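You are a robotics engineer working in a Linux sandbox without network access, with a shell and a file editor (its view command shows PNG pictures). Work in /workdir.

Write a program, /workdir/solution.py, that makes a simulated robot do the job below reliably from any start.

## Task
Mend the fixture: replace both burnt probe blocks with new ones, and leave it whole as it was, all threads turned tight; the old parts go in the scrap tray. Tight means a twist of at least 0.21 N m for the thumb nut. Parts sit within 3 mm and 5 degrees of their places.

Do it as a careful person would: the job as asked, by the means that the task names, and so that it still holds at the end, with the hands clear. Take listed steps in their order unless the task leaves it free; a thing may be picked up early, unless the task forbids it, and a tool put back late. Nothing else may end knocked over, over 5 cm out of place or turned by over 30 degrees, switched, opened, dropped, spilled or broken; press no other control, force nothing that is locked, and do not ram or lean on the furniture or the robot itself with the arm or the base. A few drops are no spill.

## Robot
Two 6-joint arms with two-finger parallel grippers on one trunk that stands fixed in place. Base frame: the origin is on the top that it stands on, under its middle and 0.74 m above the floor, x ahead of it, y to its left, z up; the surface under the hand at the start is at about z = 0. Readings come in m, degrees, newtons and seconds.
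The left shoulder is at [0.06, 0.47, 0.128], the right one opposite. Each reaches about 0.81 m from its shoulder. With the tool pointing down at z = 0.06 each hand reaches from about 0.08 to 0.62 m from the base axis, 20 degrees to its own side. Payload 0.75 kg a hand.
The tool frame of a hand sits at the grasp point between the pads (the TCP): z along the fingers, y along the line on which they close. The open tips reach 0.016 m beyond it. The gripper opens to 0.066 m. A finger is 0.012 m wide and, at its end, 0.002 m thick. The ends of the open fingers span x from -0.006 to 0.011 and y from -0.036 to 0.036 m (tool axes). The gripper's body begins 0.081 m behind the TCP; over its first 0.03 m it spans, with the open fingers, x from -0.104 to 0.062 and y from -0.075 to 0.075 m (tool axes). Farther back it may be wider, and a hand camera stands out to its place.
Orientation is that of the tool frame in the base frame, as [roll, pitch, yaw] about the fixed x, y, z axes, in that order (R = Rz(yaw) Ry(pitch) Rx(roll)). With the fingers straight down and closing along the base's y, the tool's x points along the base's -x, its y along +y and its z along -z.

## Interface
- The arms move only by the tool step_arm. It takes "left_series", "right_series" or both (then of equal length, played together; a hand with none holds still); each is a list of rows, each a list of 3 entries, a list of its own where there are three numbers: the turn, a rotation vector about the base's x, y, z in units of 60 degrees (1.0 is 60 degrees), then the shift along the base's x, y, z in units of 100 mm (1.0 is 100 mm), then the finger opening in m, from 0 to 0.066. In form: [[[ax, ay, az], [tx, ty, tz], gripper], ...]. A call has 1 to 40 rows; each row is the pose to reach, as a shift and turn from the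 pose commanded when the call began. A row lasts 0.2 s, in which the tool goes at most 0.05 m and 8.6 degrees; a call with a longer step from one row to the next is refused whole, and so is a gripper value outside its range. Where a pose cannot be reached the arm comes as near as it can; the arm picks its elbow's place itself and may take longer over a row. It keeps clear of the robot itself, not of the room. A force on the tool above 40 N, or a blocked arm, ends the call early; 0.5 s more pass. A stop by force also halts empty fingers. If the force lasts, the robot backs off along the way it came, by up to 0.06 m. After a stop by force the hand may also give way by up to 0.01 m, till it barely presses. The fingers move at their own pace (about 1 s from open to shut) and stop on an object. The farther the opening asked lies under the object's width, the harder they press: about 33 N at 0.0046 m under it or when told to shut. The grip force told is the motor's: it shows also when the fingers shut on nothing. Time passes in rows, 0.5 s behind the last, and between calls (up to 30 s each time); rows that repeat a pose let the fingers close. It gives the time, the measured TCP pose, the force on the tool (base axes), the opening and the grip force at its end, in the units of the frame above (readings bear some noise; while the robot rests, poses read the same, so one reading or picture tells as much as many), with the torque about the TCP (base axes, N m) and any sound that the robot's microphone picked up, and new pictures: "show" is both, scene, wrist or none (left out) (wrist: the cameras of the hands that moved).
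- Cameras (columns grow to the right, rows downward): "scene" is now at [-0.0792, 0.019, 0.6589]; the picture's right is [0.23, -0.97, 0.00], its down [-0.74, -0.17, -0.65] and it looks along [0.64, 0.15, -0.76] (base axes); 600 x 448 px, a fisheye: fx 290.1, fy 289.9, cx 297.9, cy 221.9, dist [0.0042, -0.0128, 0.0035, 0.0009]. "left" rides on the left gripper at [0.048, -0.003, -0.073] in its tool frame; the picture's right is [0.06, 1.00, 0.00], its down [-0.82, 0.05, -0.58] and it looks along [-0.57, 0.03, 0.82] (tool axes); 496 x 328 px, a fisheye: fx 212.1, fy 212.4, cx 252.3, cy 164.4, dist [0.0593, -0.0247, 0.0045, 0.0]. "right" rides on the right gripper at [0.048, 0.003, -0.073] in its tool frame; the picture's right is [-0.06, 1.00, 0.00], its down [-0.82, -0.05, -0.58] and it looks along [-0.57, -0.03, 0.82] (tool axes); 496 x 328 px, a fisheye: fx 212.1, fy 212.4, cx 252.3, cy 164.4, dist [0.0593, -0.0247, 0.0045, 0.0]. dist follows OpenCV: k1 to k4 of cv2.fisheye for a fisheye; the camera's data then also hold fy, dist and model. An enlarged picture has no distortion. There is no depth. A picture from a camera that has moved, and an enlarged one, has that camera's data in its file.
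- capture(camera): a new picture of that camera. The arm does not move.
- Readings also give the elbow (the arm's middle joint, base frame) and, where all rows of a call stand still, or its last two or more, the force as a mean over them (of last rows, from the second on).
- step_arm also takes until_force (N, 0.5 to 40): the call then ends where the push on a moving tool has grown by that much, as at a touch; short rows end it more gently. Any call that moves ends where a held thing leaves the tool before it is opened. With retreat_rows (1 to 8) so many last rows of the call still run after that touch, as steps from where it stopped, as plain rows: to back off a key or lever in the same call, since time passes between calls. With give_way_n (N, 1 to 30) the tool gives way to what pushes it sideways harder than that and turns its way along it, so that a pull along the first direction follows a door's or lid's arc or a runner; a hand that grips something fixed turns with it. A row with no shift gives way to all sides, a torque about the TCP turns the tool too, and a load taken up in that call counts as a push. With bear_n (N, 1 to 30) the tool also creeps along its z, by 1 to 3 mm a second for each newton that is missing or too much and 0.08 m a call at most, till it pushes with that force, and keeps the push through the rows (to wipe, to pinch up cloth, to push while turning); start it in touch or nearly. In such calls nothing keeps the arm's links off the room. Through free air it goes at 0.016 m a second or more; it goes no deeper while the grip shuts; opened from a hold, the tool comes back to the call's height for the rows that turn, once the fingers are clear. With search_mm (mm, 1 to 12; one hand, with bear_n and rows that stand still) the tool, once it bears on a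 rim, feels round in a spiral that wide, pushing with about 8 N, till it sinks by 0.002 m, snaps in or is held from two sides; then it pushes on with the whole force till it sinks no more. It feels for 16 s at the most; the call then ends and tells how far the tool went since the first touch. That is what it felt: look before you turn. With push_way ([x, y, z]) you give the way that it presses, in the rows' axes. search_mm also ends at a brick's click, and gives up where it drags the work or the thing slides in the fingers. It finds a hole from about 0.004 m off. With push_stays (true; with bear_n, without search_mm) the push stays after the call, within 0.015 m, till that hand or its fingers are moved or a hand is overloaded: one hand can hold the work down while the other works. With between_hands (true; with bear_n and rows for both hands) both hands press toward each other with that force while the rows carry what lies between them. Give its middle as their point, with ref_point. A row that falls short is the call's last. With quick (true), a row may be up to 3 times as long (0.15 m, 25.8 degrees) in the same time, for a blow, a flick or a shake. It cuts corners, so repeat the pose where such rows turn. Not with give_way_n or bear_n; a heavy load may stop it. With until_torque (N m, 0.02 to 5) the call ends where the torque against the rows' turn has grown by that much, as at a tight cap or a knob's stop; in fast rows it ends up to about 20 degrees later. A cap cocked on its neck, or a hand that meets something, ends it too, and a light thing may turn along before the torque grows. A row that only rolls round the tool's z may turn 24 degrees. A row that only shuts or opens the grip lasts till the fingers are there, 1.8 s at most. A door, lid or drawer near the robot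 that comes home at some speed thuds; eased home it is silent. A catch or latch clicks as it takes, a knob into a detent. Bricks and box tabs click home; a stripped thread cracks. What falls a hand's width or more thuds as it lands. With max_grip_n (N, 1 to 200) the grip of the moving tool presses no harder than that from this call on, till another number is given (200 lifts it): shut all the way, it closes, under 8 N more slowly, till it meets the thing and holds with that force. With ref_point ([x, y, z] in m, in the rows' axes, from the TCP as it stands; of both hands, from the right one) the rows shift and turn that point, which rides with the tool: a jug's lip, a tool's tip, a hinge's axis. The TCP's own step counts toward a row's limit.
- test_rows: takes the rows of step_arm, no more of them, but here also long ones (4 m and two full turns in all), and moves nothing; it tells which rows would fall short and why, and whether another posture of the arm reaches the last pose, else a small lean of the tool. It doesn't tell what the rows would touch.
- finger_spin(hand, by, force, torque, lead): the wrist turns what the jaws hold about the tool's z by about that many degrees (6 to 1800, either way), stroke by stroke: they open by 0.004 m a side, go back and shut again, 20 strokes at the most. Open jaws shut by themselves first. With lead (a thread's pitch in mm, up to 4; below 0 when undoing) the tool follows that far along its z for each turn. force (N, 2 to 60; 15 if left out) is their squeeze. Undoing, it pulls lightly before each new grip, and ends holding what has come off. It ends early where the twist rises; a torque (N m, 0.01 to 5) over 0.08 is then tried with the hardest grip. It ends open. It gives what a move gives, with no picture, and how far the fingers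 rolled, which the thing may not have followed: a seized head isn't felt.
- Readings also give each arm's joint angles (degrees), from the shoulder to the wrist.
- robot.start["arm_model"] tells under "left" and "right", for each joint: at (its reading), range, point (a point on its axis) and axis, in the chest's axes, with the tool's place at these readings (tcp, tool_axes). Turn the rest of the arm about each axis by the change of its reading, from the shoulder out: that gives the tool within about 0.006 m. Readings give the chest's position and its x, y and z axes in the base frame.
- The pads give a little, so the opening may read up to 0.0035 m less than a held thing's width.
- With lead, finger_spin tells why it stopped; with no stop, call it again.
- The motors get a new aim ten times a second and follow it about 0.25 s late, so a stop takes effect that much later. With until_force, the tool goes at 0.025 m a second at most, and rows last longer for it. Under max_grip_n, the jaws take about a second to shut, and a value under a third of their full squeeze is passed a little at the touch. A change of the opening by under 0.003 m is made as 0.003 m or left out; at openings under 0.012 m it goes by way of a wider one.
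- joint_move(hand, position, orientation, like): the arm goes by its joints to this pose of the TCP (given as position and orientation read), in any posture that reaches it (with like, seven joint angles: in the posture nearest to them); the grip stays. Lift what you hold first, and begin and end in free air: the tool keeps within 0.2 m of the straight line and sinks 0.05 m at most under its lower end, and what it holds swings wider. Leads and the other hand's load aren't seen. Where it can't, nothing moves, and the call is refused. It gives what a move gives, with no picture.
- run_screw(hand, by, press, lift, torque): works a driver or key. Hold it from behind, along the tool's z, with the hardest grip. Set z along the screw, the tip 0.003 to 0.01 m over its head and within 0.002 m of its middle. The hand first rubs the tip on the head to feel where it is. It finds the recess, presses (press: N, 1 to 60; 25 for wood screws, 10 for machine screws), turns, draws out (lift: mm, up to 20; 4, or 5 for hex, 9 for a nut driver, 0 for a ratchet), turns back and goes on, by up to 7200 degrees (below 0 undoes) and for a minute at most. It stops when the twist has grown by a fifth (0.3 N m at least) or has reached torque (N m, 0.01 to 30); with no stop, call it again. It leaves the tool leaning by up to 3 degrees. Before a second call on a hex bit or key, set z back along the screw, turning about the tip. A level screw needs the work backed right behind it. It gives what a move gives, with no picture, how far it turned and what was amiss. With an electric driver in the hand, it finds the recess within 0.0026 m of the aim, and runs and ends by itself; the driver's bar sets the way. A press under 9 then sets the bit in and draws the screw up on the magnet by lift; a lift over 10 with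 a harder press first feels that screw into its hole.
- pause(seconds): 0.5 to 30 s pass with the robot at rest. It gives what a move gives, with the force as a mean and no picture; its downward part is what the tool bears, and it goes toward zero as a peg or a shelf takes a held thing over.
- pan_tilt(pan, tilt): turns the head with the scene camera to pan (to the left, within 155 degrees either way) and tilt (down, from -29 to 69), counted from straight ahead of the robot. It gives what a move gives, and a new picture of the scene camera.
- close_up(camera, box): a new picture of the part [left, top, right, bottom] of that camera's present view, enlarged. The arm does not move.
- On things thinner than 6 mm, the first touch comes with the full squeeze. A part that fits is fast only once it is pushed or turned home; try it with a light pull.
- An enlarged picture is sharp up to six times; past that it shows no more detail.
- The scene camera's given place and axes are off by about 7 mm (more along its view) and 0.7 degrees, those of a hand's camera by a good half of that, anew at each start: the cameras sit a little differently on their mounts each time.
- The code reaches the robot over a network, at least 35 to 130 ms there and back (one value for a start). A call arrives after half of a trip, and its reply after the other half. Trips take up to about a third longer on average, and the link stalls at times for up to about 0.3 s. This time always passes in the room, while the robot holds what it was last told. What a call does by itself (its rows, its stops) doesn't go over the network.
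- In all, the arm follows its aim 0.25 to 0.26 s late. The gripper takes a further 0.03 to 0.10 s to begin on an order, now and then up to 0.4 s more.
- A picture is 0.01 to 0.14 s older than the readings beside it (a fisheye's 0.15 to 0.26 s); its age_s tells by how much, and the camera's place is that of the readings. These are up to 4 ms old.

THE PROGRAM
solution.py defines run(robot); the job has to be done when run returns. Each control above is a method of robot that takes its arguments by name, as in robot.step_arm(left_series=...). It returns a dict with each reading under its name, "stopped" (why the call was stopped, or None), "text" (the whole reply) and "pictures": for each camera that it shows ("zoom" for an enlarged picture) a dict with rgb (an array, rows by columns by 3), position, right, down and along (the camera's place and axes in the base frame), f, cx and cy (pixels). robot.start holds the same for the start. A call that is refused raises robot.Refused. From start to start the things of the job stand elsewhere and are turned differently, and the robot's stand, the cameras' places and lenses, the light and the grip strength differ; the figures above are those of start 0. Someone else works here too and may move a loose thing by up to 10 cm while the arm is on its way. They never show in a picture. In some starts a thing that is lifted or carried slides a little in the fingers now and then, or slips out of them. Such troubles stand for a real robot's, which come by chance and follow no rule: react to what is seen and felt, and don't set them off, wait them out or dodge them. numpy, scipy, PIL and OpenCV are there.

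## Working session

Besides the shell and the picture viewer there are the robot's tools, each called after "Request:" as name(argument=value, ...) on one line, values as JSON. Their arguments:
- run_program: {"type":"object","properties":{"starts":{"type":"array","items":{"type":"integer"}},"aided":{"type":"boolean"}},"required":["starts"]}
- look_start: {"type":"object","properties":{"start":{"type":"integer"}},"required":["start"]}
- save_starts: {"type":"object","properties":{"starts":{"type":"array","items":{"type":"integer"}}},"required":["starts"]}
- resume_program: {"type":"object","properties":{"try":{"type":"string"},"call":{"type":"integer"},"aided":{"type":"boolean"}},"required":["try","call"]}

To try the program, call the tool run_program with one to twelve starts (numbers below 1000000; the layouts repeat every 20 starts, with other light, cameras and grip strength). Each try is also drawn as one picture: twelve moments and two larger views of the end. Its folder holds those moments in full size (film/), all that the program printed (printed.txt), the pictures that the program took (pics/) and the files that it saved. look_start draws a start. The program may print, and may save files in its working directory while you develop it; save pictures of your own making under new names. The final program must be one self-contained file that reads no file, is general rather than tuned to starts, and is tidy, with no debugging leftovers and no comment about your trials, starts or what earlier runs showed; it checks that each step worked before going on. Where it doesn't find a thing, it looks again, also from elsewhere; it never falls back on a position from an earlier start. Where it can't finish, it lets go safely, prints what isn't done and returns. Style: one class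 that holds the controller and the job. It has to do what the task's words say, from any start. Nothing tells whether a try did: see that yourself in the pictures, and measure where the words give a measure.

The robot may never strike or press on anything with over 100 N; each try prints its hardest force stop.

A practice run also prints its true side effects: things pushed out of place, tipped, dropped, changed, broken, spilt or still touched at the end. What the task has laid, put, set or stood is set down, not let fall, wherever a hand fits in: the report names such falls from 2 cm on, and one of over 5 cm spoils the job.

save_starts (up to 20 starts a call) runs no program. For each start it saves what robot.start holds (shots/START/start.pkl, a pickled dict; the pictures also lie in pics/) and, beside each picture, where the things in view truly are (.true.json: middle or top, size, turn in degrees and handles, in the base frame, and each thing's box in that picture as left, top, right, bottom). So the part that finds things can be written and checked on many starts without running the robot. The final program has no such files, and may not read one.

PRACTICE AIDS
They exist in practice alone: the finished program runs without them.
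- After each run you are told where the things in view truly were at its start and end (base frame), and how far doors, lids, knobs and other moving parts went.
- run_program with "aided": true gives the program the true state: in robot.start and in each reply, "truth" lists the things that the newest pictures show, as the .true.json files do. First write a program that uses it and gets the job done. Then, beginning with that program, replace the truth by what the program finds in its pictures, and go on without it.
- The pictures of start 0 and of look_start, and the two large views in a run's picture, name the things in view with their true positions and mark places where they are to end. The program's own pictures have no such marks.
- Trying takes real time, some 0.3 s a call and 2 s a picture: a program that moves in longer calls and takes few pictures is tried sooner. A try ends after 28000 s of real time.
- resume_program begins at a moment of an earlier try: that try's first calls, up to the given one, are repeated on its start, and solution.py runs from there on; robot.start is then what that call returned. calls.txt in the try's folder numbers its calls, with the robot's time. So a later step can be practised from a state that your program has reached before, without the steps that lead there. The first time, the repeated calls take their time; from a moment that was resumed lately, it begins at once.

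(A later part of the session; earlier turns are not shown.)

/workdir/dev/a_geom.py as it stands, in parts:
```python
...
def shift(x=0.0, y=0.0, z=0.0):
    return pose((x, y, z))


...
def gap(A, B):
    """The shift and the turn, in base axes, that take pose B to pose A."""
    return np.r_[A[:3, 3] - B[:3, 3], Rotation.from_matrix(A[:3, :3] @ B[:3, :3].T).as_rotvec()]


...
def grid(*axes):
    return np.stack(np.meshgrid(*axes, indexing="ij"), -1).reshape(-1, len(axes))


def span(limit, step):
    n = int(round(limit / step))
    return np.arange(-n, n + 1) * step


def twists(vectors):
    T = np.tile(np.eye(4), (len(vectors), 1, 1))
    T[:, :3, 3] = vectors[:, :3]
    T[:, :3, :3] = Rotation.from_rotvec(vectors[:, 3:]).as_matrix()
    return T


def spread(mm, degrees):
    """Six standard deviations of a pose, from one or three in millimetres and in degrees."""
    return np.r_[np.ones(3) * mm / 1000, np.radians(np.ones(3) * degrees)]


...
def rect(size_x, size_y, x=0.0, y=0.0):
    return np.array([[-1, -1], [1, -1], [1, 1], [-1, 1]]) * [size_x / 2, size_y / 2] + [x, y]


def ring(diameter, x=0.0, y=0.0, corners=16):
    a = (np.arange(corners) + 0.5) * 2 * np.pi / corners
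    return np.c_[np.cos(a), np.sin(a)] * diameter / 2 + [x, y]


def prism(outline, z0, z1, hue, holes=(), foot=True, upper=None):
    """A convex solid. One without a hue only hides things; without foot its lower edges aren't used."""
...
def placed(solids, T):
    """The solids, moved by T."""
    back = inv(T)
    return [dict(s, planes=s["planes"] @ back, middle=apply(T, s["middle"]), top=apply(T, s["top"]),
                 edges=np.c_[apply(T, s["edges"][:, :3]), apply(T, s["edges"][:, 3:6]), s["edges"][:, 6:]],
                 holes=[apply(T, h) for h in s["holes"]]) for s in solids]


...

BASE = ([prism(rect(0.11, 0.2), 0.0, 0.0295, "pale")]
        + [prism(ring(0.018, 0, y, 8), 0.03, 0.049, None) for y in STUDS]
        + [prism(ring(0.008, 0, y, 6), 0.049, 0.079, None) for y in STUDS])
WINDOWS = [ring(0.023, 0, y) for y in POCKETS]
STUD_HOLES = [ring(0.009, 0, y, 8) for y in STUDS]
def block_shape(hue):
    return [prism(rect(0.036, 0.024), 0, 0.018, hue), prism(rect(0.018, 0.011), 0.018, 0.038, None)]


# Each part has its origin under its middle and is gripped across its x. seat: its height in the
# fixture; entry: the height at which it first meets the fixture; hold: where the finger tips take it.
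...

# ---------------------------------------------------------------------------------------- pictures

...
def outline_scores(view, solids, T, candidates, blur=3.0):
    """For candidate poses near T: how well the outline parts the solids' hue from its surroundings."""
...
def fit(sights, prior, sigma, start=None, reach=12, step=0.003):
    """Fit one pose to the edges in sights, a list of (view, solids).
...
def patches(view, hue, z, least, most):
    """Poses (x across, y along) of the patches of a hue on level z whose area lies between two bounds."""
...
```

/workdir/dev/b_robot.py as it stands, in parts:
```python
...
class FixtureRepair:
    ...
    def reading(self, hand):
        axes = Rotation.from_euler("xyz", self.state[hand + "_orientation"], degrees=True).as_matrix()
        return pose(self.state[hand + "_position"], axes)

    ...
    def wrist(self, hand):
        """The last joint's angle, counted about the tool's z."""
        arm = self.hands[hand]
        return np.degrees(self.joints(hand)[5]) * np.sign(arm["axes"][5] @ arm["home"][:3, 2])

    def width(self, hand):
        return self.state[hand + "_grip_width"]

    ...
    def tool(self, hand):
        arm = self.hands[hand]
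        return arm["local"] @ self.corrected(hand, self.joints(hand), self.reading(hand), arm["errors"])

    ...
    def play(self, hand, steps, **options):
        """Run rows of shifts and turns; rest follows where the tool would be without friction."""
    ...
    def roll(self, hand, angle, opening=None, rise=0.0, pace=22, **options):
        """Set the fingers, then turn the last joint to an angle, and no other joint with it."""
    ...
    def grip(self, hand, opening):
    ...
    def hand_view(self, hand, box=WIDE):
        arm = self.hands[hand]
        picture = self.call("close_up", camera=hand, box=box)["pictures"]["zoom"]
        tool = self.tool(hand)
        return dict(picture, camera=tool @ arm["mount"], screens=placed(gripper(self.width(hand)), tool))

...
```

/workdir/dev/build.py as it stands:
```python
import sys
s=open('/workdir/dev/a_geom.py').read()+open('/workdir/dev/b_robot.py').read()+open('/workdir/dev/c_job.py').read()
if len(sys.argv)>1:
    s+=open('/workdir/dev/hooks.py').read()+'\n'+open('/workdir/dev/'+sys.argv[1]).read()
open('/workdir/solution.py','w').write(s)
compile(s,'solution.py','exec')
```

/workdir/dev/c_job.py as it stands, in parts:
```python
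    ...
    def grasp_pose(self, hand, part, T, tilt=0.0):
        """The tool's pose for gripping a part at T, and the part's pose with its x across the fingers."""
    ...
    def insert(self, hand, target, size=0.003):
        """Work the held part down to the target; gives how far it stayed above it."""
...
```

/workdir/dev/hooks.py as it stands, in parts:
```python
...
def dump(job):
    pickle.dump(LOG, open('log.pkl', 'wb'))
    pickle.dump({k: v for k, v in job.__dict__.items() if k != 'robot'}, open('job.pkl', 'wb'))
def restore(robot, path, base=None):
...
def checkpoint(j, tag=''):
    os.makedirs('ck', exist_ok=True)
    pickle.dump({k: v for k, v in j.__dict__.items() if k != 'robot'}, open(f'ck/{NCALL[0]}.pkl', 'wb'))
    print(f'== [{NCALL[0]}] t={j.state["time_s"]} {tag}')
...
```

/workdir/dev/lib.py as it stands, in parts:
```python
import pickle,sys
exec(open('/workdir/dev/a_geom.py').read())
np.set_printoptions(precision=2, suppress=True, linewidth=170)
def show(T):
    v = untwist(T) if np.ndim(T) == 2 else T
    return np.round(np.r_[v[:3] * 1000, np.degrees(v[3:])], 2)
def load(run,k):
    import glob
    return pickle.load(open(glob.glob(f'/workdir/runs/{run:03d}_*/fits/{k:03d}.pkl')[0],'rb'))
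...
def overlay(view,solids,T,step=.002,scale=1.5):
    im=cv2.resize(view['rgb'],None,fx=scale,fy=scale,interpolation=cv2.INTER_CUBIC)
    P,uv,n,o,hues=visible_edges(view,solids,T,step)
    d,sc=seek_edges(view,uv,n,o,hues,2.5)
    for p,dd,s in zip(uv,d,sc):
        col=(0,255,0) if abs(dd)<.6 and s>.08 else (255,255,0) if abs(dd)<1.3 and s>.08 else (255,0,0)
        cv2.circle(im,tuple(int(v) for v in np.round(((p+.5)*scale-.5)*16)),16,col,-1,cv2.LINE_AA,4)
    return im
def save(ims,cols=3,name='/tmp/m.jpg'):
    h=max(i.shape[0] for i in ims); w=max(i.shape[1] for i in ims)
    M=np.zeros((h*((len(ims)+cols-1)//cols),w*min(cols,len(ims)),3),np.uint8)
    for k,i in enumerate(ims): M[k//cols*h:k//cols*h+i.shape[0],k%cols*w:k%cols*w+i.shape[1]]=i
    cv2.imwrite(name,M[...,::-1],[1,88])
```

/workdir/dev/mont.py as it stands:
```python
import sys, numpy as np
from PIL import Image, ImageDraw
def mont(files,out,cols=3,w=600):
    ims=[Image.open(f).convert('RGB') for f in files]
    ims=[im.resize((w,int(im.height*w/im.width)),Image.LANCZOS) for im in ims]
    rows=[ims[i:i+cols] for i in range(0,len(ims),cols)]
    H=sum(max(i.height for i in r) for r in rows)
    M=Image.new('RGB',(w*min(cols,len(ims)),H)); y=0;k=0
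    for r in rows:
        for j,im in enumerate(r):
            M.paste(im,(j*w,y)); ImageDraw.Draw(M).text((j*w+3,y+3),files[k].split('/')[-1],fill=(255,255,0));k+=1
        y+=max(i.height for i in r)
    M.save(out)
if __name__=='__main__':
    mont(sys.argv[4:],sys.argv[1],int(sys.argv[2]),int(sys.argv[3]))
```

Request:
resume_program(try="019_start17", call=626)

```text
start 17: the program ran to its end; ended at 1783 s after 17 calls; force stops 0; side effects: pf nut is still touched; picture: runs/020_start17/film.png
truly, at the start (base frame, m): probe block middle [0.194, -0.25, 0.023], turned -117.0 degrees; probe block middle [0.225, 0.0, 0.049], turned -90.0 degrees; probe block middle [0.167, -0.303, 0.023], turned -117.0 degrees; guide plate middle [0.225, 0.0, 0.053], turned -90.0 degrees; nest plate middle [0.225, 0.0, 0.063], turned -90.0 degrees; thumb nut middle [0.225, 0.07, 0.075], turned -90.0 degrees; thumb nut middle [0.225, -0.07, 0.075], turned -90.0 degrees; burnt probe block middle [0.225, 0.034, 0.049], turned -90.0 degrees; burnt probe block middle [0.225, -0.034, 0.049], turned -90.0 degrees; scrap tray inside top [0.305, 0.27, 0.004], turned -90.0 degrees; leaflet middle [0.515, 0.081, 0.133], turned -92.0 degrees; scrap tray middle [0.305, 0.27, 0.013], turned -90.0 degrees; block tray middle [0.18, -0.277, 0.008], turned -117.0 degrees
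truly, at the end (base frame, m): probe block middle [0.225, 0.034, 0.049], turned -90.0 degrees; probe block middle [0.225, -0.034, 0.049], turned -90.0 degrees; guide plate middle [0.225, 0.0, 0.053], turned -90.0 degrees; nest plate middle [0.224, -0.001, 0.063], turned -90.0 degrees; thumb nut middle [0.189, 0.186, 0.008], turned -155.0 degrees; thumb nut middle [0.225, -0.07, 0.075], turned -35.0 degrees; burnt probe block middle [0.304, 0.241, 0.023], turned -90.0 degrees; burnt probe block middle [0.302, 0.303, 0.023], turned -91.0 degrees; scrap tray inside top [0.305, 0.27, 0.004], turned -90.0 degrees; block tray middle [0.18, -0.277, 0.008], turned -117.0 degrees; scrap tray middle [0.305, 0.27, 0.013], turned -90.0 degrees; leaflet middle [0.515, 0.081, 0.133], turned -92.0 degrees
001, 0.0001, 0.1281]', 'chest axes: [[1.0, 0.0, 0.0], [0.0, 1.0, 0.0], [0.0, 0.0, 1.0]]', 'head pan, tilt: [0.1, 57.9]']
== [634] t=1748.4 stroke
  [635] back z 3.83 t 1752.4 q [65.2, 17.1, 0.0, 93.2, 6.1, 69.7, -167.8] w 0.0435 F 0.0 [-1.3, -3.6, -0.8] [-0.03, 0.03, -0.03] lag [ 0.22 -0.86  4.35 -0.71  0.41 -0.37]
  [636] on z 2.94 t 1756.7 q [65.4, 17.0, 0.0, 93.6, 5.5, 69.1, 161.4] w 0.0289 F 33.1 [-1.9, -5.5, 1.2] [0.05, -0.22, 0.03] lag [ 0.82 -0.86  4.4  -0.57 -0.28  0.65]
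['chest position: [-0.0001, 0.0001, 0.1281]', 'chest axes: [[1.0, 0.0, 0.0], [0.0, 1.0, 0.0], [0.0, 0.0, 1.0]]', 'head pan, tilt: [0.1, 57.9]']
== [636] t=1756.7 stroke
  [637] back z 2.82 t 1760.7 q [65.1, 17.2, 0.0, 93.4, 6.1, 69.6, -167.4] w 0.0439 F 0.1 [-1.3, -4.6, -0.1] [0.07, 0.02, 0.02] lag [ 0.82 -1.26  4.5  -0.77  0.6  -0.47]
  [638] on z 1.80 t 1765.9 q [65.4, 17.3, 0.0, 93.5, 5.4, 69.3, 161.3] w 0.027 F 32.7 [-0.9, -3.3, -0.2] [-0.05, -0.16, 0.01] lag [ 0.42 -1.06  4.45 -0.95 -0.13  0.75]
['chest position: [-0.0001, 0.0001, 0.1281]', 'chest axes: [[1.0, 0.0, 0.0], [0.0, 1.0, 0.0], [0.0, 0.0, 1.0]]', 'head pan, tilt: [0.1, 57.9]']
== [638] t=1765.9 stroke
  [639] back z 2.48 t 1769.9 q [65.1, 17.3, 0.0, 93.3, 6.1, 69.5, -167.4] w 0.0439 F 0.1 [-1.2, -3.3, 0.6] [-0.05, 0.09, 0.0] lag [ 0.72 -0.66  5.35 -0.75  0.46 -0.37]
  [640] on z 1.30 t 1774.2 q [65.4, 17.3, 0.0, 93.6, 5.5, 69.1, 161.5] w 0.0283 F 33.3 [-2.3, -6.1, -0.5] [0.07, -0.2, 0.06] lag [ 0.62 -0.66  5.1  -0.74 -0.16  0.55]
['chest position: [-0.0001, 0.0001, 0.1281]', 'chest axes: [[1.0, 0.0, 0.0], [0.0, 1.0, 0.0], [0.0, 0.0, 1.0]]', 'head pan, tilt: [0.1, 57.9]']
== [640] t=1774.2 stroke
  [641] back z 1.24 t 1778.2 q [65.2, 17.2, 0.0, 93.7, 6.0, 69.2, -167.4] w 0.0443 F 0.1 [-1.1, -3.7, 0.3] [-0.09, 0.09, 0.0] lag [ 0.02 -1.46  5.2  -0.76  0.46 -0.37]
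   [642] STOPPED step_arm stopped in row 10 (right hand): the torque grew by the amount asked; the commanded pose is now the measured one
   [642] step_arm: stopped in row 10 (right hand): the torque grew by the amount asked; the commanded pose is now the measured one
  [642] on z 0.38 t 1782.8 q [65.3, 17.0, 0.0, 94.1, 5.8, 67.3, 15.7] w 0.0289 F 32.9 [-1.4, -1.4, -0.1] [0.12, 0.05, -0.17] lag [0.   0.   8.62 0.   0.   0.  ]
['chest axes: [[1.0, 0.0, 0.0], [0.0, 1.0, 0.0], [0.0, 0.0, 1.0]]', 'head pan, tilt: [0.1, 57.9]', 'stopped in row 10 (right hand): the torque grew by the amount asked; the commanded pose is now the measured one']
== [642] t=1782.8 stroke
```

```bash
cd /workdir
grep -v "^\['chest" runs/020_start17/printed.txt | cut -c1-220 | head -16
cat > dev/x10.py <<'E'
def run(robot):
    j=restore(robot,'020_start17/ck/640.pkl'); h='right'; arm=j.hands[h]
    try:
        n1,n2,nest,guide=j.parts[:4]
        seat=j.fixture@n1['place']; G=j.grasp_pose(h,n1,seat)
        def st(tag):
            r=j.state
            print(tag,'wrist %.1f'%j.wrist(h),'lag %.2f'%np.degrees(gap(j.reading(h),arm['rest'])[5]),'Tz',r[h+'_wrist_torque'][2],'w',j.width(h),'z %.2f'%((j.tool(h)[2,3]-G[2,3])*1000))
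        j.roll(h,-168,.044); st('back')
        j.roll(h,-50,0.,rise=-.0005); st('on')
        axis=arm['rest'][:3,2]+arm['sag']; axis/=norm(axis)
        for i in range(40):
            j.play(h,[np.r_[0,0,0,axis*np.radians(4)]]); st('%d'%i)
            if j.state[h+'_wrist_torque'][2]>.6 or j.state[h+'_wrist_torque'][2]<-.6: break
        checkpoint(j,'tight')
        j.grip(h,.044); st('open')
        j.hand_view(h)
    finally: dump(j)
E
python3 dev/build.py x10.py
```

```text
  [627] eased z 6.60 t 1718.5 q [65.3, 16.1, 0.0, 94.3, 5.9, 68.0, 8.8] w 0.0291 F 33.0 [-0.7, -1.1, -6.7] [0.29, -0.11, 0.0] lag [ 0.62  0.34  3.1   0.82 -0.53 -0.26]
  [628] first z 8.03 t 1720.6 q [65.4, 16.9, 0.0, 92.7, 5.7, 70.0, 162.0] w 0.0291 F 32.6 [-1.3, -2.6, -2.0] [0.17, -0.12, -0.01] lag [ 0.42  0.84  5.   -0.52 -0.09  0.16]
  [629] back z 7.20 t 1724.8 q [65.1, 16.9, 0.0, 92.9, 6.0, 70.3, -167.6] w 0.0441 F 0.1 [-0.8, -2.3, -0.6] [0.0, 0.04, 0.02] lag [ 0.62 -0.96  4.3  -0.79  0.48 -0.57]
  [630] on z 6.03 t 1730.2 q [65.4, 16.9, 0.0, 93.1, 5.5, 70.0, 161.3] w 0.027 F 32.9 [-2.6, -4.6, 0.4] [0.04, -0.26, 0.02] lag [ 0.32 -1.36  4.05 -0.87 -0.13  0.55]
== [630] t=1730.2 stroke
  [631] back z 5.88 t 1734.2 q [65.1, 16.9, 0.0, 93.1, 6.2, 70.0, -167.3] w 0.0441 F 0.0 [-3.3, -4.9, -1.2] [0.15, -0.04, 0.01] lag [ 0.22 -1.16  4.15 -0.7   0.54 -0.67]
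  [632] on z 5.04 t 1739.8 q [65.5, 17.1, 0.0, 93.0, 5.4, 69.6, 161.2] w 0.027 F 33.1 [-0.1, -0.3, 0.5] [0.02, 0.03, 0.05] lag [ 0.62  0.24  4.2  -0.7  -0.36  0.75]
== [632] t=1739.8 stroke
  [633] back z 4.73 t 1743.8 q [65.2, 17.1, 0.0, 93.1, 6.0, 69.9, -167.5] w 0.0439 F 0.2 [-2.7, -6.1, -1.1] [0.12, -0.06, 0.02] lag [ 0.32 -0.66  4.1  -0.76  0.46 -0.27]
  [634] on z 3.72 t 1748.4 q [65.4, 17.1, 0.0, 93.3, 5.5, 69.6, 161.9] w 0.0287 F 33.1 [-2.0, -4.1, -0.2] [0.14, -0.07, -0.01] lag [ 0.52 -0.96  4.05 -0.94 -0.13  0.25]
== [634] t=1748.4 stroke
  [635] back z 3.83 t 1752.4 q [65.2, 17.1, 0.0, 93.2, 6.1, 69.7, -167.8] w 0.0435 F 0.0 [-1.3, -3.6, -0.8] [-0.03, 0.03, -0.03] lag [ 0.22 -0.86  4.35 -0.71  0.41 -0.37]
  [636] on z 2.94 t 1756.7 q [65.4, 17.0, 0.0, 93.6, 5.5, 69.1, 161.4] w 0.0289 F 33.1 [-1.9, -5.5, 1.2] [0.05, -0.22, 0.03] lag [ 0.82 -0.86  4.4  -0.57 -0.28  0.65]
== [636] t=1756.7 stroke
  [637] back z 2.82 t 1760.7 q [65.1, 17.2, 0.0, 93.4, 6.1, 69.6, -167.4] w 0.0439 F 0.1 [-1.3, -4.6, -0.1] [0.07, 0.02, 0.02] lag [ 0.82 -1.26  4.5  -0.77  0.6  -0.47]
  [638] on z 1.80 t 1765.9 q [65.4, 17.3, 0.0, 93.5, 5.4, 69.3, 161.3] w 0.027 F 32.7 [-0.9, -3.3, -0.2] [-0.05, -0.16, 0.01] lag [ 0.42 -1.06  4.45 -0.95 -0.13  0.75]
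```

Request:
resume_program(try="020_start17", call=640)

```text
start 17: the program crashed; ended at 1810 s after 36 calls; force stops 0; side effects: pf nut is still touched; picture: runs/021_start17/film.png
truly, at the start (base frame, m): probe block middle [0.194, -0.25, 0.023], turned -117.0 degrees; probe block middle [0.225, 0.0, 0.049], turned -90.0 degrees; probe block middle [0.167, -0.303, 0.023], turned -117.0 degrees; guide plate middle [0.225, 0.0, 0.053], turned -90.0 degrees; nest plate middle [0.225, 0.0, 0.063], turned -90.0 degrees; thumb nut middle [0.225, 0.07, 0.075], turned -90.0 degrees; thumb nut middle [0.225, -0.07, 0.075], turned -90.0 degrees; burnt probe block middle [0.225, 0.034, 0.049], turned -90.0 degrees; burnt probe block middle [0.225, -0.034, 0.049], turned -90.0 degrees; scrap tray inside top [0.305, 0.27, 0.004], turned -90.0 degrees; leaflet middle [0.515, 0.081, 0.133], turned -92.0 degrees; scrap tray middle [0.305, 0.27, 0.013], turned -90.0 degrees; block tray middle [0.18, -0.277, 0.008], turned -117.0 degrees
truly, at the end (base frame, m): probe block middle [0.225, 0.034, 0.049], turned -90.0 degrees; probe block middle [0.225, 0.0, 0.049], turned -90.0 degrees; probe block middle [0.225, -0.034, 0.049], turned -90.0 degrees; guide plate middle [0.225, 0.0, 0.053], turned -90.0 degrees; nest plate middle [0.224, -0.001, 0.063], turned -90.0 degrees; thumb nut middle [0.189, 0.186, 0.008], turned -155.0 degrees; thumb nut middle [0.225, -0.07, 0.075], turned -46.0 degrees; burnt probe block middle [0.304, 0.241, 0.023], turned -90.0 degrees; burnt probe block middle [0.302, 0.303, 0.023], turned -91.0 degrees; scrap tray inside top [0.305, 0.27, 0.004], turned -90.0 degrees; block tray middle [0.18, -0.277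, 0.008], turned -117.0 degrees; scrap tray middle [0.305, 0.27, 0.013], turned -90.0 degrees; leaflet middle [0.515, 0.081, 0.133], turned -92.0 degrees
0443 z 0.48
on wrist -51.4 lag 0.49 Tz 0.09 w 0.0291 z 0.52
0 wrist -47.6 lag 0.69 Tz 0.09 w 0.0291 z 0.54
1 wrist -43.5 lag 0.60 Tz 0.02 w 0.0291 z 0.44
2 wrist -39.4 lag 0.50 Tz 0.1 w 0.0291 z 0.46
3 wrist -35.6 lag 0.69 Tz 0.07 w 0.0291 z 0.29
4 wrist -31.4 lag 0.58 Tz 0.11 w 0.0291 z 0.31
5 wrist -27.2 lag 0.38 Tz 0.05 w 0.0291 z 0.22
6 wrist -23.1 lag 0.37 Tz 0.09 w 0.0291 z 0.32
7 wrist -19.1 lag 0.36 Tz 0.1 w 0.0291 z 0.12
8 wrist -15.2 lag 0.54 Tz 0.06 w 0.0291 z 0.13
9 wrist -11.1 lag 0.53 Tz 0.05 w 0.0291 z 0.12
10 wrist -6.8 lag 0.32 Tz 0.09 w 0.0291 z 0.14
11 wrist -2.7 lag 0.30 Tz 0.03 w 0.0291 z 0.15
12 wrist 1.2 lag 0.29 Tz 0.08 w 0.0291 z 0.14
13 wrist 5.4 lag 0.17 Tz 0.08 w 0.0291 z 0.17
14 wrist 9.0 lag 0.56 Tz 0.14 w 0.0291 z 0.18
15 wrist 12.2 lag 1.34 Tz 0.26 w 0.0291 z 0.09
16 wrist 15.8 lag 1.83 Tz 0.28 w 0.0291 z -0.09
17 wrist 20.0 lag 1.62 Tz 0.24 w 0.0289 z -0.10
18 wrist 24.6 lag 1.11 Tz 0.18 w 0.0287 z -0.21
19 wrist 29.0 lag 0.70 Tz 0.07 w 0.0281 z -0.23
20 wrist 33.5 lag 0.30 Tz 0.04 w 0.0274 z -0.29
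21 wrist 36.7 lag 1.30 Tz 0.19 w 0.027 z -0.32
22 wrist 39.4 lag 2.59 Tz 0.31 w 0.027 z -0.31
23 wrist 43.0 lag 3.09 Tz 0.39 w 0.027 z -0.42
24 wrist 46.4 lag 3.68 Tz 0.46 w 0.027 z -0.36
25 wrist 50.1 lag 4.10 Tz 0.55 w 0.0272 z -0.10
26 wrist 54.7 lag 3.71 Tz 0.49 w 0.0276 z -0.10
27 wrist 59.0 lag 3.53 Tz 0.44 w 0.0277 z -0.20
28 wrist 65.0 lag 1.67 Tz 0.17 w 0.0276 z -0.08
29 wrist 68.8 lag 1.97 Tz 0.26 w 0.0272 z -0.12
30 wrist 73.4 lag 1.49 Tz 0.11 w 0.0253 z -0.11
31 wrist 76.6 lag 2.62 Tz 0.26 w 0.0226 z -0.01
32 wrist 80.4 lag 3.14 Tz 0.24 w 0.0217 z -0.19
   [676] STOPPED step_arm stopped in row 1 (right hand): the held thing left the tool; the commanded pose is now the measured one
   [676] step_arm: stopped in row 1 (right hand): the held thing left the tool; the commanded pose is now the measured one
Traceback (most recent call last):
  File "solution.py", line 1100, in run
    j.play(h,[np.r_[0,0,0,axis*np.radians(4)]]); st('%d'%i)
    ~~~~~~^^^^^^^^^^^^^^^^^^^^^^^^^^^^^^^^^^^^^
  File "solution.py", line 516, in play
    raise Trouble(reply["stopped"] or "a pose is out of reach")
<run_path>.Trouble: stopped in row 1 (right hand): the held thing left the tool; the commanded pose is now the measured one
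```

```bash
cd /workdir
python3 - <<'E'
import json,glob
for n in range(20):
    d=json.load(open(f'/workdir/shots/{n}/pics/000_scene.true.json'))
    if n==0: print(str(d)[:500])
    L=d if isinstance(d,list) else list(d.values())[0]
    out=[]
    for t in L:
        if t['name'] in('probe block','block tray'):
            out.append((t['name'][:5],[round(v,3) for v in t['middle'][:2]],t.get('turn',t.get('turned'))))
    print(n,out)
E
ls runs/015_start17/fits | head -40; grep -n "set_down\|sight_held" runs/015_start17/printed.txt | cut -c1-150
```

```text
{'time_s': 0.0, 'things': [{'name': 'probe block', 'centre': [0.242, -0.368, 0.023], 'size': [0.024, 0.036, 0.038], 'yaw': -62.0, 'tilt': 0, 'foot_top_z': [0.004, 0.042], 'box': [462, 310, 480, 330]}, {'name': 'probe block', 'centre': [0.175, -0.1, 0.049], 'size': [0.024, 0.036, 0.038], 'yaw': -90.0, 'tilt': 0, 'foot_top_z': [0.03, 0.068], 'box': [372, 321, 381, 330]}, {'name': 'probe block', 'centre': [0.271, -0.42, 0.023], 'size': [0.024, 0.036, 0.038], 'yaw': -62.0, 'tilt': 0, 'foot_top_z': [
001.pkl
001_0.jpg
002.pkl
002_0.jpg
003.pkl
003_0.jpg
004.pkl
004_0.jpg
005.pkl
005_0.jpg
006.pkl
006_0.jpg
007.pkl
007_0.jpg
008.pkl
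008_0.jpg
9:   [279] fit#3 sight_held share 0.74 d [-0.01 -0.01 -2.68  0.03 -0.02  0.07]
12:== [285] t=653.9 set_down ['left'] -> None
20:   [300] fit#6 sight_held share 0.94 d [-0.05  0.82 -1.   -0.38  0.09 -0.14]
23:== [306] t=705.7 set_down ['left'] -> NoneTraceback (most recent call last):
  File "<stdin>", line 7, in <module>
TypeError: 'float' object is not iterable
```

```bash
cd /workdir && python3 - <<'E'
import json,glob
for n in range(20):
    d=json.load(open(f'/workdir/shots/{n}/pics/000_scene.true.json'))
    print(n,[(t['name'][:5],t['centre'][:2],t['yaw']) for t in d['things'] if t['name'] in('block tray',) or t['name']=='probe block' and t['centre'][2]<.03])
E
ls runs/016_start17/fits | tr '\n' ' ' | head -c 600; grep -n "fit#" runs/016_start17/printed.txt | cut -c1-110 | head -40
```

```text
0 [('probe', [0.242, -0.368], -62.0), ('probe', [0.271, -0.42], -62.0), ('block', [0.257, -0.394], -62.0)]
1 [('probe', [0.339, -0.281], -108.0), ('probe', [0.32, -0.338], -108.0), ('block', [0.329, -0.309], -108.0)]
2 [('probe', [0.301, -0.314], -97.0), ('probe', [0.294, -0.374], -97.0), ('block', [0.298, -0.344], -97.0)]
3 [('probe', [0.219, -0.233], -122.0), ('probe', [0.187, -0.284], -122.0), ('block', [0.203, -0.259], -122.0)]
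4 [('probe', [0.386, -0.211], -93.0), ('probe', [0.383, -0.271], -93.0), ('block', [0.384, -0.241], -93.0)]
5 [('probe', [0.229, -0.28], -76.0), ('probe', [0.243, -0.339], -76.0), ('block', [0.236, -0.31], -76.0)]
6 [('probe', [0.31, -0.333], -64.0), ('probe', [0.336, -0.387], -64.0), ('block', [0.323, -0.36], -64.0)]
7 [('probe', [0.273, -0.329], -107.0), ('probe', [0.255, -0.386], -107.0), ('block', [0.264, -0.357], -107.0)]
8 [('probe', [0.184, -0.281], -126.0), ('probe', [0.149, -0.33], -126.0), ('block', [0.166, -0.305], -126.0)]
9 [('probe', [0.078, -0.185], -91.0), ('probe', [0.077, -0.245], -91.0), ('block', [0.078, -0.215], -91.0)]
10 [('probe', [0.169, -0.248], -103.0), ('probe', [0.156, -0.306], -103.0), ('block', [0.162, -0.277], -103.0)]
11 [('probe', [0.156, -0.232], -61.0), ('probe', [0.185, -0.284], -61.0), ('block', [0.171, -0.258], -61.0)]
12 [('probe', [0.334, -0.257], -128.0), ('probe', [0.297, -0.305], -128.0), ('block', [0.316, -0.281], -128.0)]
13 [('probe', [0.148, -0.209], -117.0), ('probe', [0.121, -0.262], -117.0), ('block', [0.134, -0.235], -117.0)]
14 [('probe', [0.315, -0.281], -70.0), ('probe', [0.335, -0.338], -70.0), ('block', [0.325, -0.31], -70.0)]
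15 [('probe', [0.221, -0.336], -85.0), ('probe', [0.227, -0.396], -85.0), ('block', [0.224, -0.366], -85.0)]
16 [('probe', [0.303, -0.217], -60.0), ('probe', [0.333, -0.269], -60.0), ('block', [0.318, -0.243], -60.0)]
17 [('probe', [0.194, -0.25], -117.0), ('probe', [0.167, -0.303], -117.0), ('block', [0.18, -0.277], -117.0)]
18 [('probe', [0.266, -0.344], -78.0), ('probe', [0.279, -0.403], -78.0), ('block', [0.273, -0.374], -78.0)]
19 [('probe', [0.252, -0.356], -68.0), ('probe', [0.274, -0.412], -68.0), ('block', [0.263, -0.384], -68.0)]
001.pkl 001_0.jpg 002.pkl 002_0.jpg 003.pkl 003_0.jpg 004.pkl 004_0.jpg 005.pkl 005_0.jpg 006.pkl 006_0.jpg 007.pkl 007_0.jpg 008.pkl 008_0.jpg 009.pkl 009_0.jpg 010.pkl 010_0.jpg 011.pkl 011_0.jpg 012.pkl 012_0.jpg 013.pkl 013_0.jpg 014.pkl 014_0.jpg 015.pkl 015_0.jpg 016.pkl 016_0.jpg 017.pkl 017_0.jpg 018.pkl 018_0.jpg 019.pkl 019_0.jpg 020.pkl 020_0.jpg 021.pkl 021_0.jpg 022.pkl 022_0.jpg 023.pkl 023_0.jpg 024.pkl 024_0.jpg 025.pkl 025_0.jpg 026.pkl 026_0.jpg 027.pkl 027_0.jpg 028.pkl 028_0.jpg 029.pkl 029_0.jpg 1:   [315] fit#1 sight_loose share 1.00 d [-0.24  0.35  0.39 -0.4  -0.06  0.14]
3:   [319] fit#2 sight_loose share 0.98 d [-0.29  0.15  0.01 -0.46 -0.1   0.13]
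6:   [325] fit#3 sight_held share 0.81 d [ 0.02 -0.04 -0.15 -0.29  0.02 -0.04]
9:   [328] fit#4 sight_held share 0.72 d [-0.04 -0.03  0.08 -0.15  0.   -0.04]
10:   [328] fit#5 sight_fixture share 1.00 d [ 0.15 -0.    0.33  0.03  0.   -0.05]
12:   [332] fit#6 sight_held share 0.98 d [-0.02  0.12 -0.17  0.73 -0.01  0.05]
13:   [332] fit#7 sight_fixture share 1.00 d [-0.22  0.06  0.2   0.02  0.02  0.04]
17:   [345] fit#8 sight_loose share 1.00 d [ 0.13 -0.49  1.55  0.    0.02  0.32]
19:   [349] fit#9 sight_loose share 1.00 d [-0.01 -0.71 -1.26 -0.55 -0.07 -0.07]
22:   [353] fit#10 sight_held share 0.99 d [ 0.02  0.27 -0.02  0.36 -0.01  0.07]
25:   [356] fit#11 sight_held share 0.99 d [-0.07 -0.1  -0.01 -3.04 -0.    0.05]
26:   [356] fit#12 sight_fixture share 0.99 d [0.01 0.47 0.05 0.04 0.09 0.01]
28:   [360] fit#13 sight_held share 0.96 d [-0.    0.11 -0.18  3.09 -0.   -0.09]
29:   [360] fit#14 sight_fixture share 0.95 d [-0.35 -0.42  0.16  0.03  0.12  0.03]
33:   [372] fit#15 sight_loose share 1.00 d [ 0.25 -1.1   1.42 -0.64  0.27  0.27]
35:   [376] fit#16 sight_loose share 0.99 d [-0.15  0.36 -0.81  0.16  0.34  0.06]
38:   [381] fit#17 sight_held share 1.00 d [ 0.09  0.26  0.01  0.24  0.05 -0.2 ]
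41:   [384] fit#18 sight_held share 1.00 d [-0.01 -0.   -0.   -0.02  0.07 -0.  ]
42:   [384] fit#19 sight_fixture share 1.00 d [-0.08 -0.04  0.03 -0.07  0.   -0.08]
44:   [388] fit#20 sight_held share 1.00 d [ 0.04  0.07 -0.12  0.58 -0.07  0.04]
48:   [401] fit#21 sight_loose share 0.98 d [-0.57 -0.03  0.54 -0.04  0.09 -0.07]
50:   [405] fit#22 sight_loose share 0.96 d [ 0.04 -1.08  0.55 -0.04 -0.02  0.13]
53:   [409] fit#23 sight_held share 0.92 d [ 0.12  0.14 -0.12 -0.03  0.05 -0.05]
56:   [412] fit#24 sight_held share 0.90 d [-0.02 -0.1   0.07 -0.   -0.01  0.04]
57:   [412] fit#25 sight_fixture share 0.98 d [ 1.03 -0.37 -0.21 -0.01 -0.14 -0.03]
59:   [416] fit#26 sight_held share 0.91 d [-0.   -0.    0.02 -0.02 -0.03 -0.05]
74:   [447] fit#27 sight_loose share 1.00 d [ 0.09  0.44 -2.02 -0.01  0.01  0.52]
76:   [451] fit#28 sight_loose share 0.93 d [-0.44 -0.06  0.4  -0.03 -0.05 -5.23]
79:   [457] fit#29 sight_held share 0.94 d [ 0.08 -0.29  0.39 -0.18  0.   -0.91]
```

```bash
cd /workdir && python3 dev/mont.py /tmp/m.jpg 3 420 runs/015_start17/fits/001_0.jpg runs/015_start17/fits/003_0.jpg runs/015_start17/fits/006_0.jpg runs/016_start17/fits/001_0.jpg runs/016_start17/fits/007_0.jpg runs/019_start17/fits/005_0.jpg
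```

```text
(no output)
```

View /tmp/m.jpg

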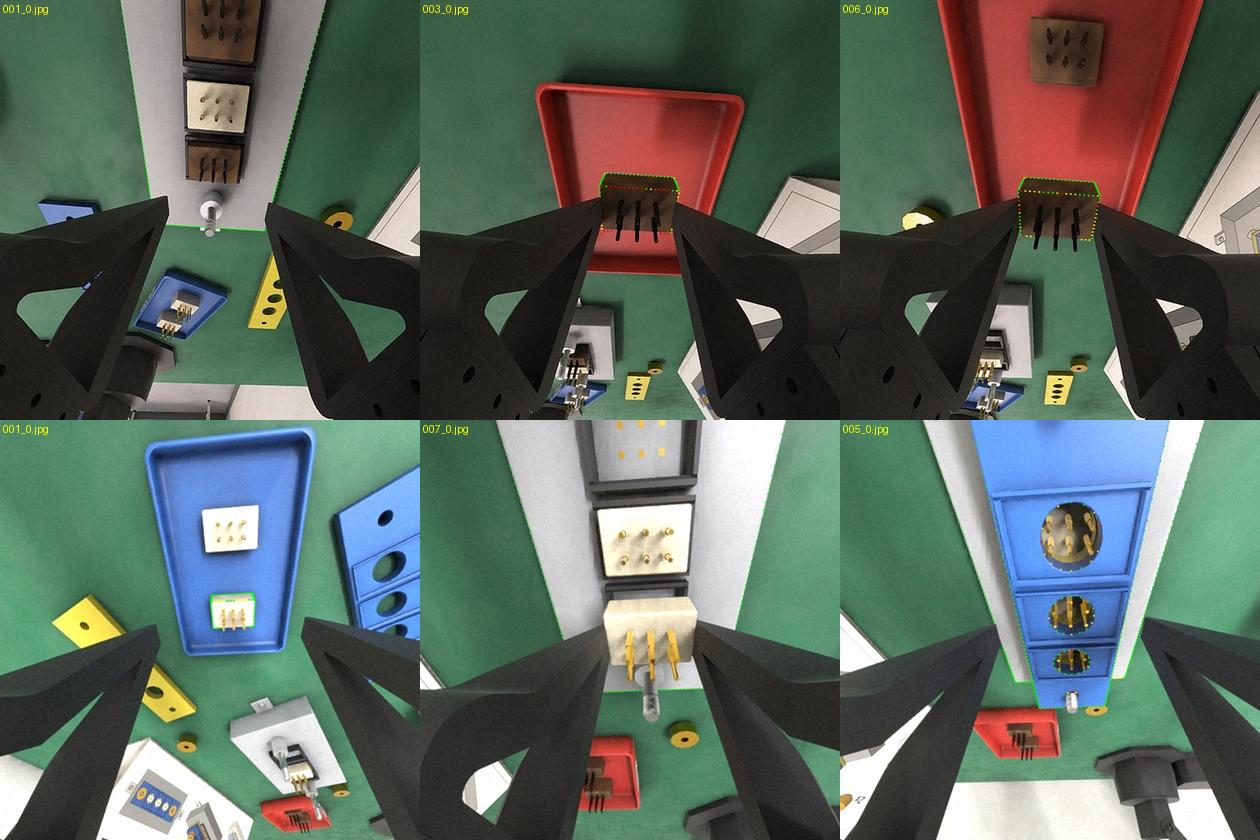

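```bash
cd /workdir && cp -r dev dev_old1 && python3 - <<'E'
s=open('dev/a_geom.py').read()
s=s.replace('''BASE = ([prism(rect(0.11, 0.2), 0.0, 0.0295, "pale")]
''','''BASE = ([prism(rect(0.11, 0.2), 0.0, 0.0295, "pale"), prism(rect(0.043, 0.099), 0.03, 0.038, None)]
''')
a=s.index('# Each part has its origin'); b=s.index('# ---------------------------------------------------------------------------------------- pictures')
s=s[:a]+'''# Each part has its origin under its middle and is gripped across its x. Heights in the fixture: entry,
# where it first meets it; stop, where it comes to rest when put on; seat, where it belongs.
# hold is the height above its underside at which the finger tips take it.
KINDS = {
    "nut": dict(solids=[prism(ring(0.0305, corners=12), 0, 0.016, "gold", [ring(0.0088, corners=8)], foot=False)],
                hue="gold", size=(0.03, 0.03, 0.016), period=30,
                entry=0.08, stop=0.0745, seat=0.067, hold=0.005, opening=0.044),
    "nest plate": dict(solids=[prism(rect(0.054, 0.176), 0, 0.010, "blue", WINDOWS + STUD_HOLES)],
                       hue="blue", size=(0.054, 0.176, 0.010), period=180,
                       entry=0.08, stop=0.057, seat=0.057, hold=0.0015, opening=0.066),
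    "guide plate": dict(solids=[prism(rect(0.05, 0.176), 0, 0.008, "gold", WINDOWS + STUD_HOLES)],
                        hue="gold", size=(0.05, 0.176, 0.008), period=180,
                        entry=0.08, stop=0.049, seat=0.049, hold=0.0015, opening=0.066),
    "block": dict(solids=block_shape("pale"), hue="pale", size=(0.036, 0.024, 0.018), period=180,
                  entry=0.049, stop=0.03, seat=0.03, hold=0.0095, opening=0.05),
    "burnt block": dict(solids=block_shape("brown"), hue="brown", size=(0.036, 0.024, 0.018), period=180,
                        entry=0.049, stop=0.03, seat=0.03, hold=0.01, opening=0.05),
}
SCRAP_TRAY = dict(solids=[prism(rect(0.112, 0.142), 0, 0.025, "red", foot=False, upper=rect(0.12, 0.15))],
                  kind="scrap tray", hue="red", size=(0.12, 0.15, 0.025))
TRAY_FLOOR = 0.004


'''+s[b:]
open('dev/a_geom.py','w').write(s)
E
python3 - <<'E'
import sys; sys.path.insert(0,'/workdir/dev')
from lib import *
ims=[]
for k in (3,6):
    sights,prior,*_=load(15,k); view,solids=sights[0]
    view=dict(view,screens=view['screens']+placed(solids,prior))
    print([show(T) for T in patches(view,'red',.018,.007,.037)])
    g=shift(.313,.266)
    S=SCRAP_TRAY['solids']
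    nearby = twists(grid(span(.018, .003), span(.018, .003), [0], [0], [0], np.radians(span(24, 8))))
    g=g@nearby[outline_scores(view,S,g,g@nearby,4).argmax()]
    T,share,_=fit([(view,S)],g,spread([4,4,4],[1.2,1.2,8]),reach=8,step=.002); print(show(T),share)
    ims.append(overlay(view,S,T,scale=1.2))
save(ims)
E
```

```text
[array([310., 300.,   0.,   0.,   0., -90.])]
[311.06 266.52  -0.56   0.43   0.04   0.78] 0.9301075268817204
[array([312., 262.,   0.,   0.,   0., -90.])]
[311.57 266.    -0.19   0.27   0.     0.67] 1.0
```

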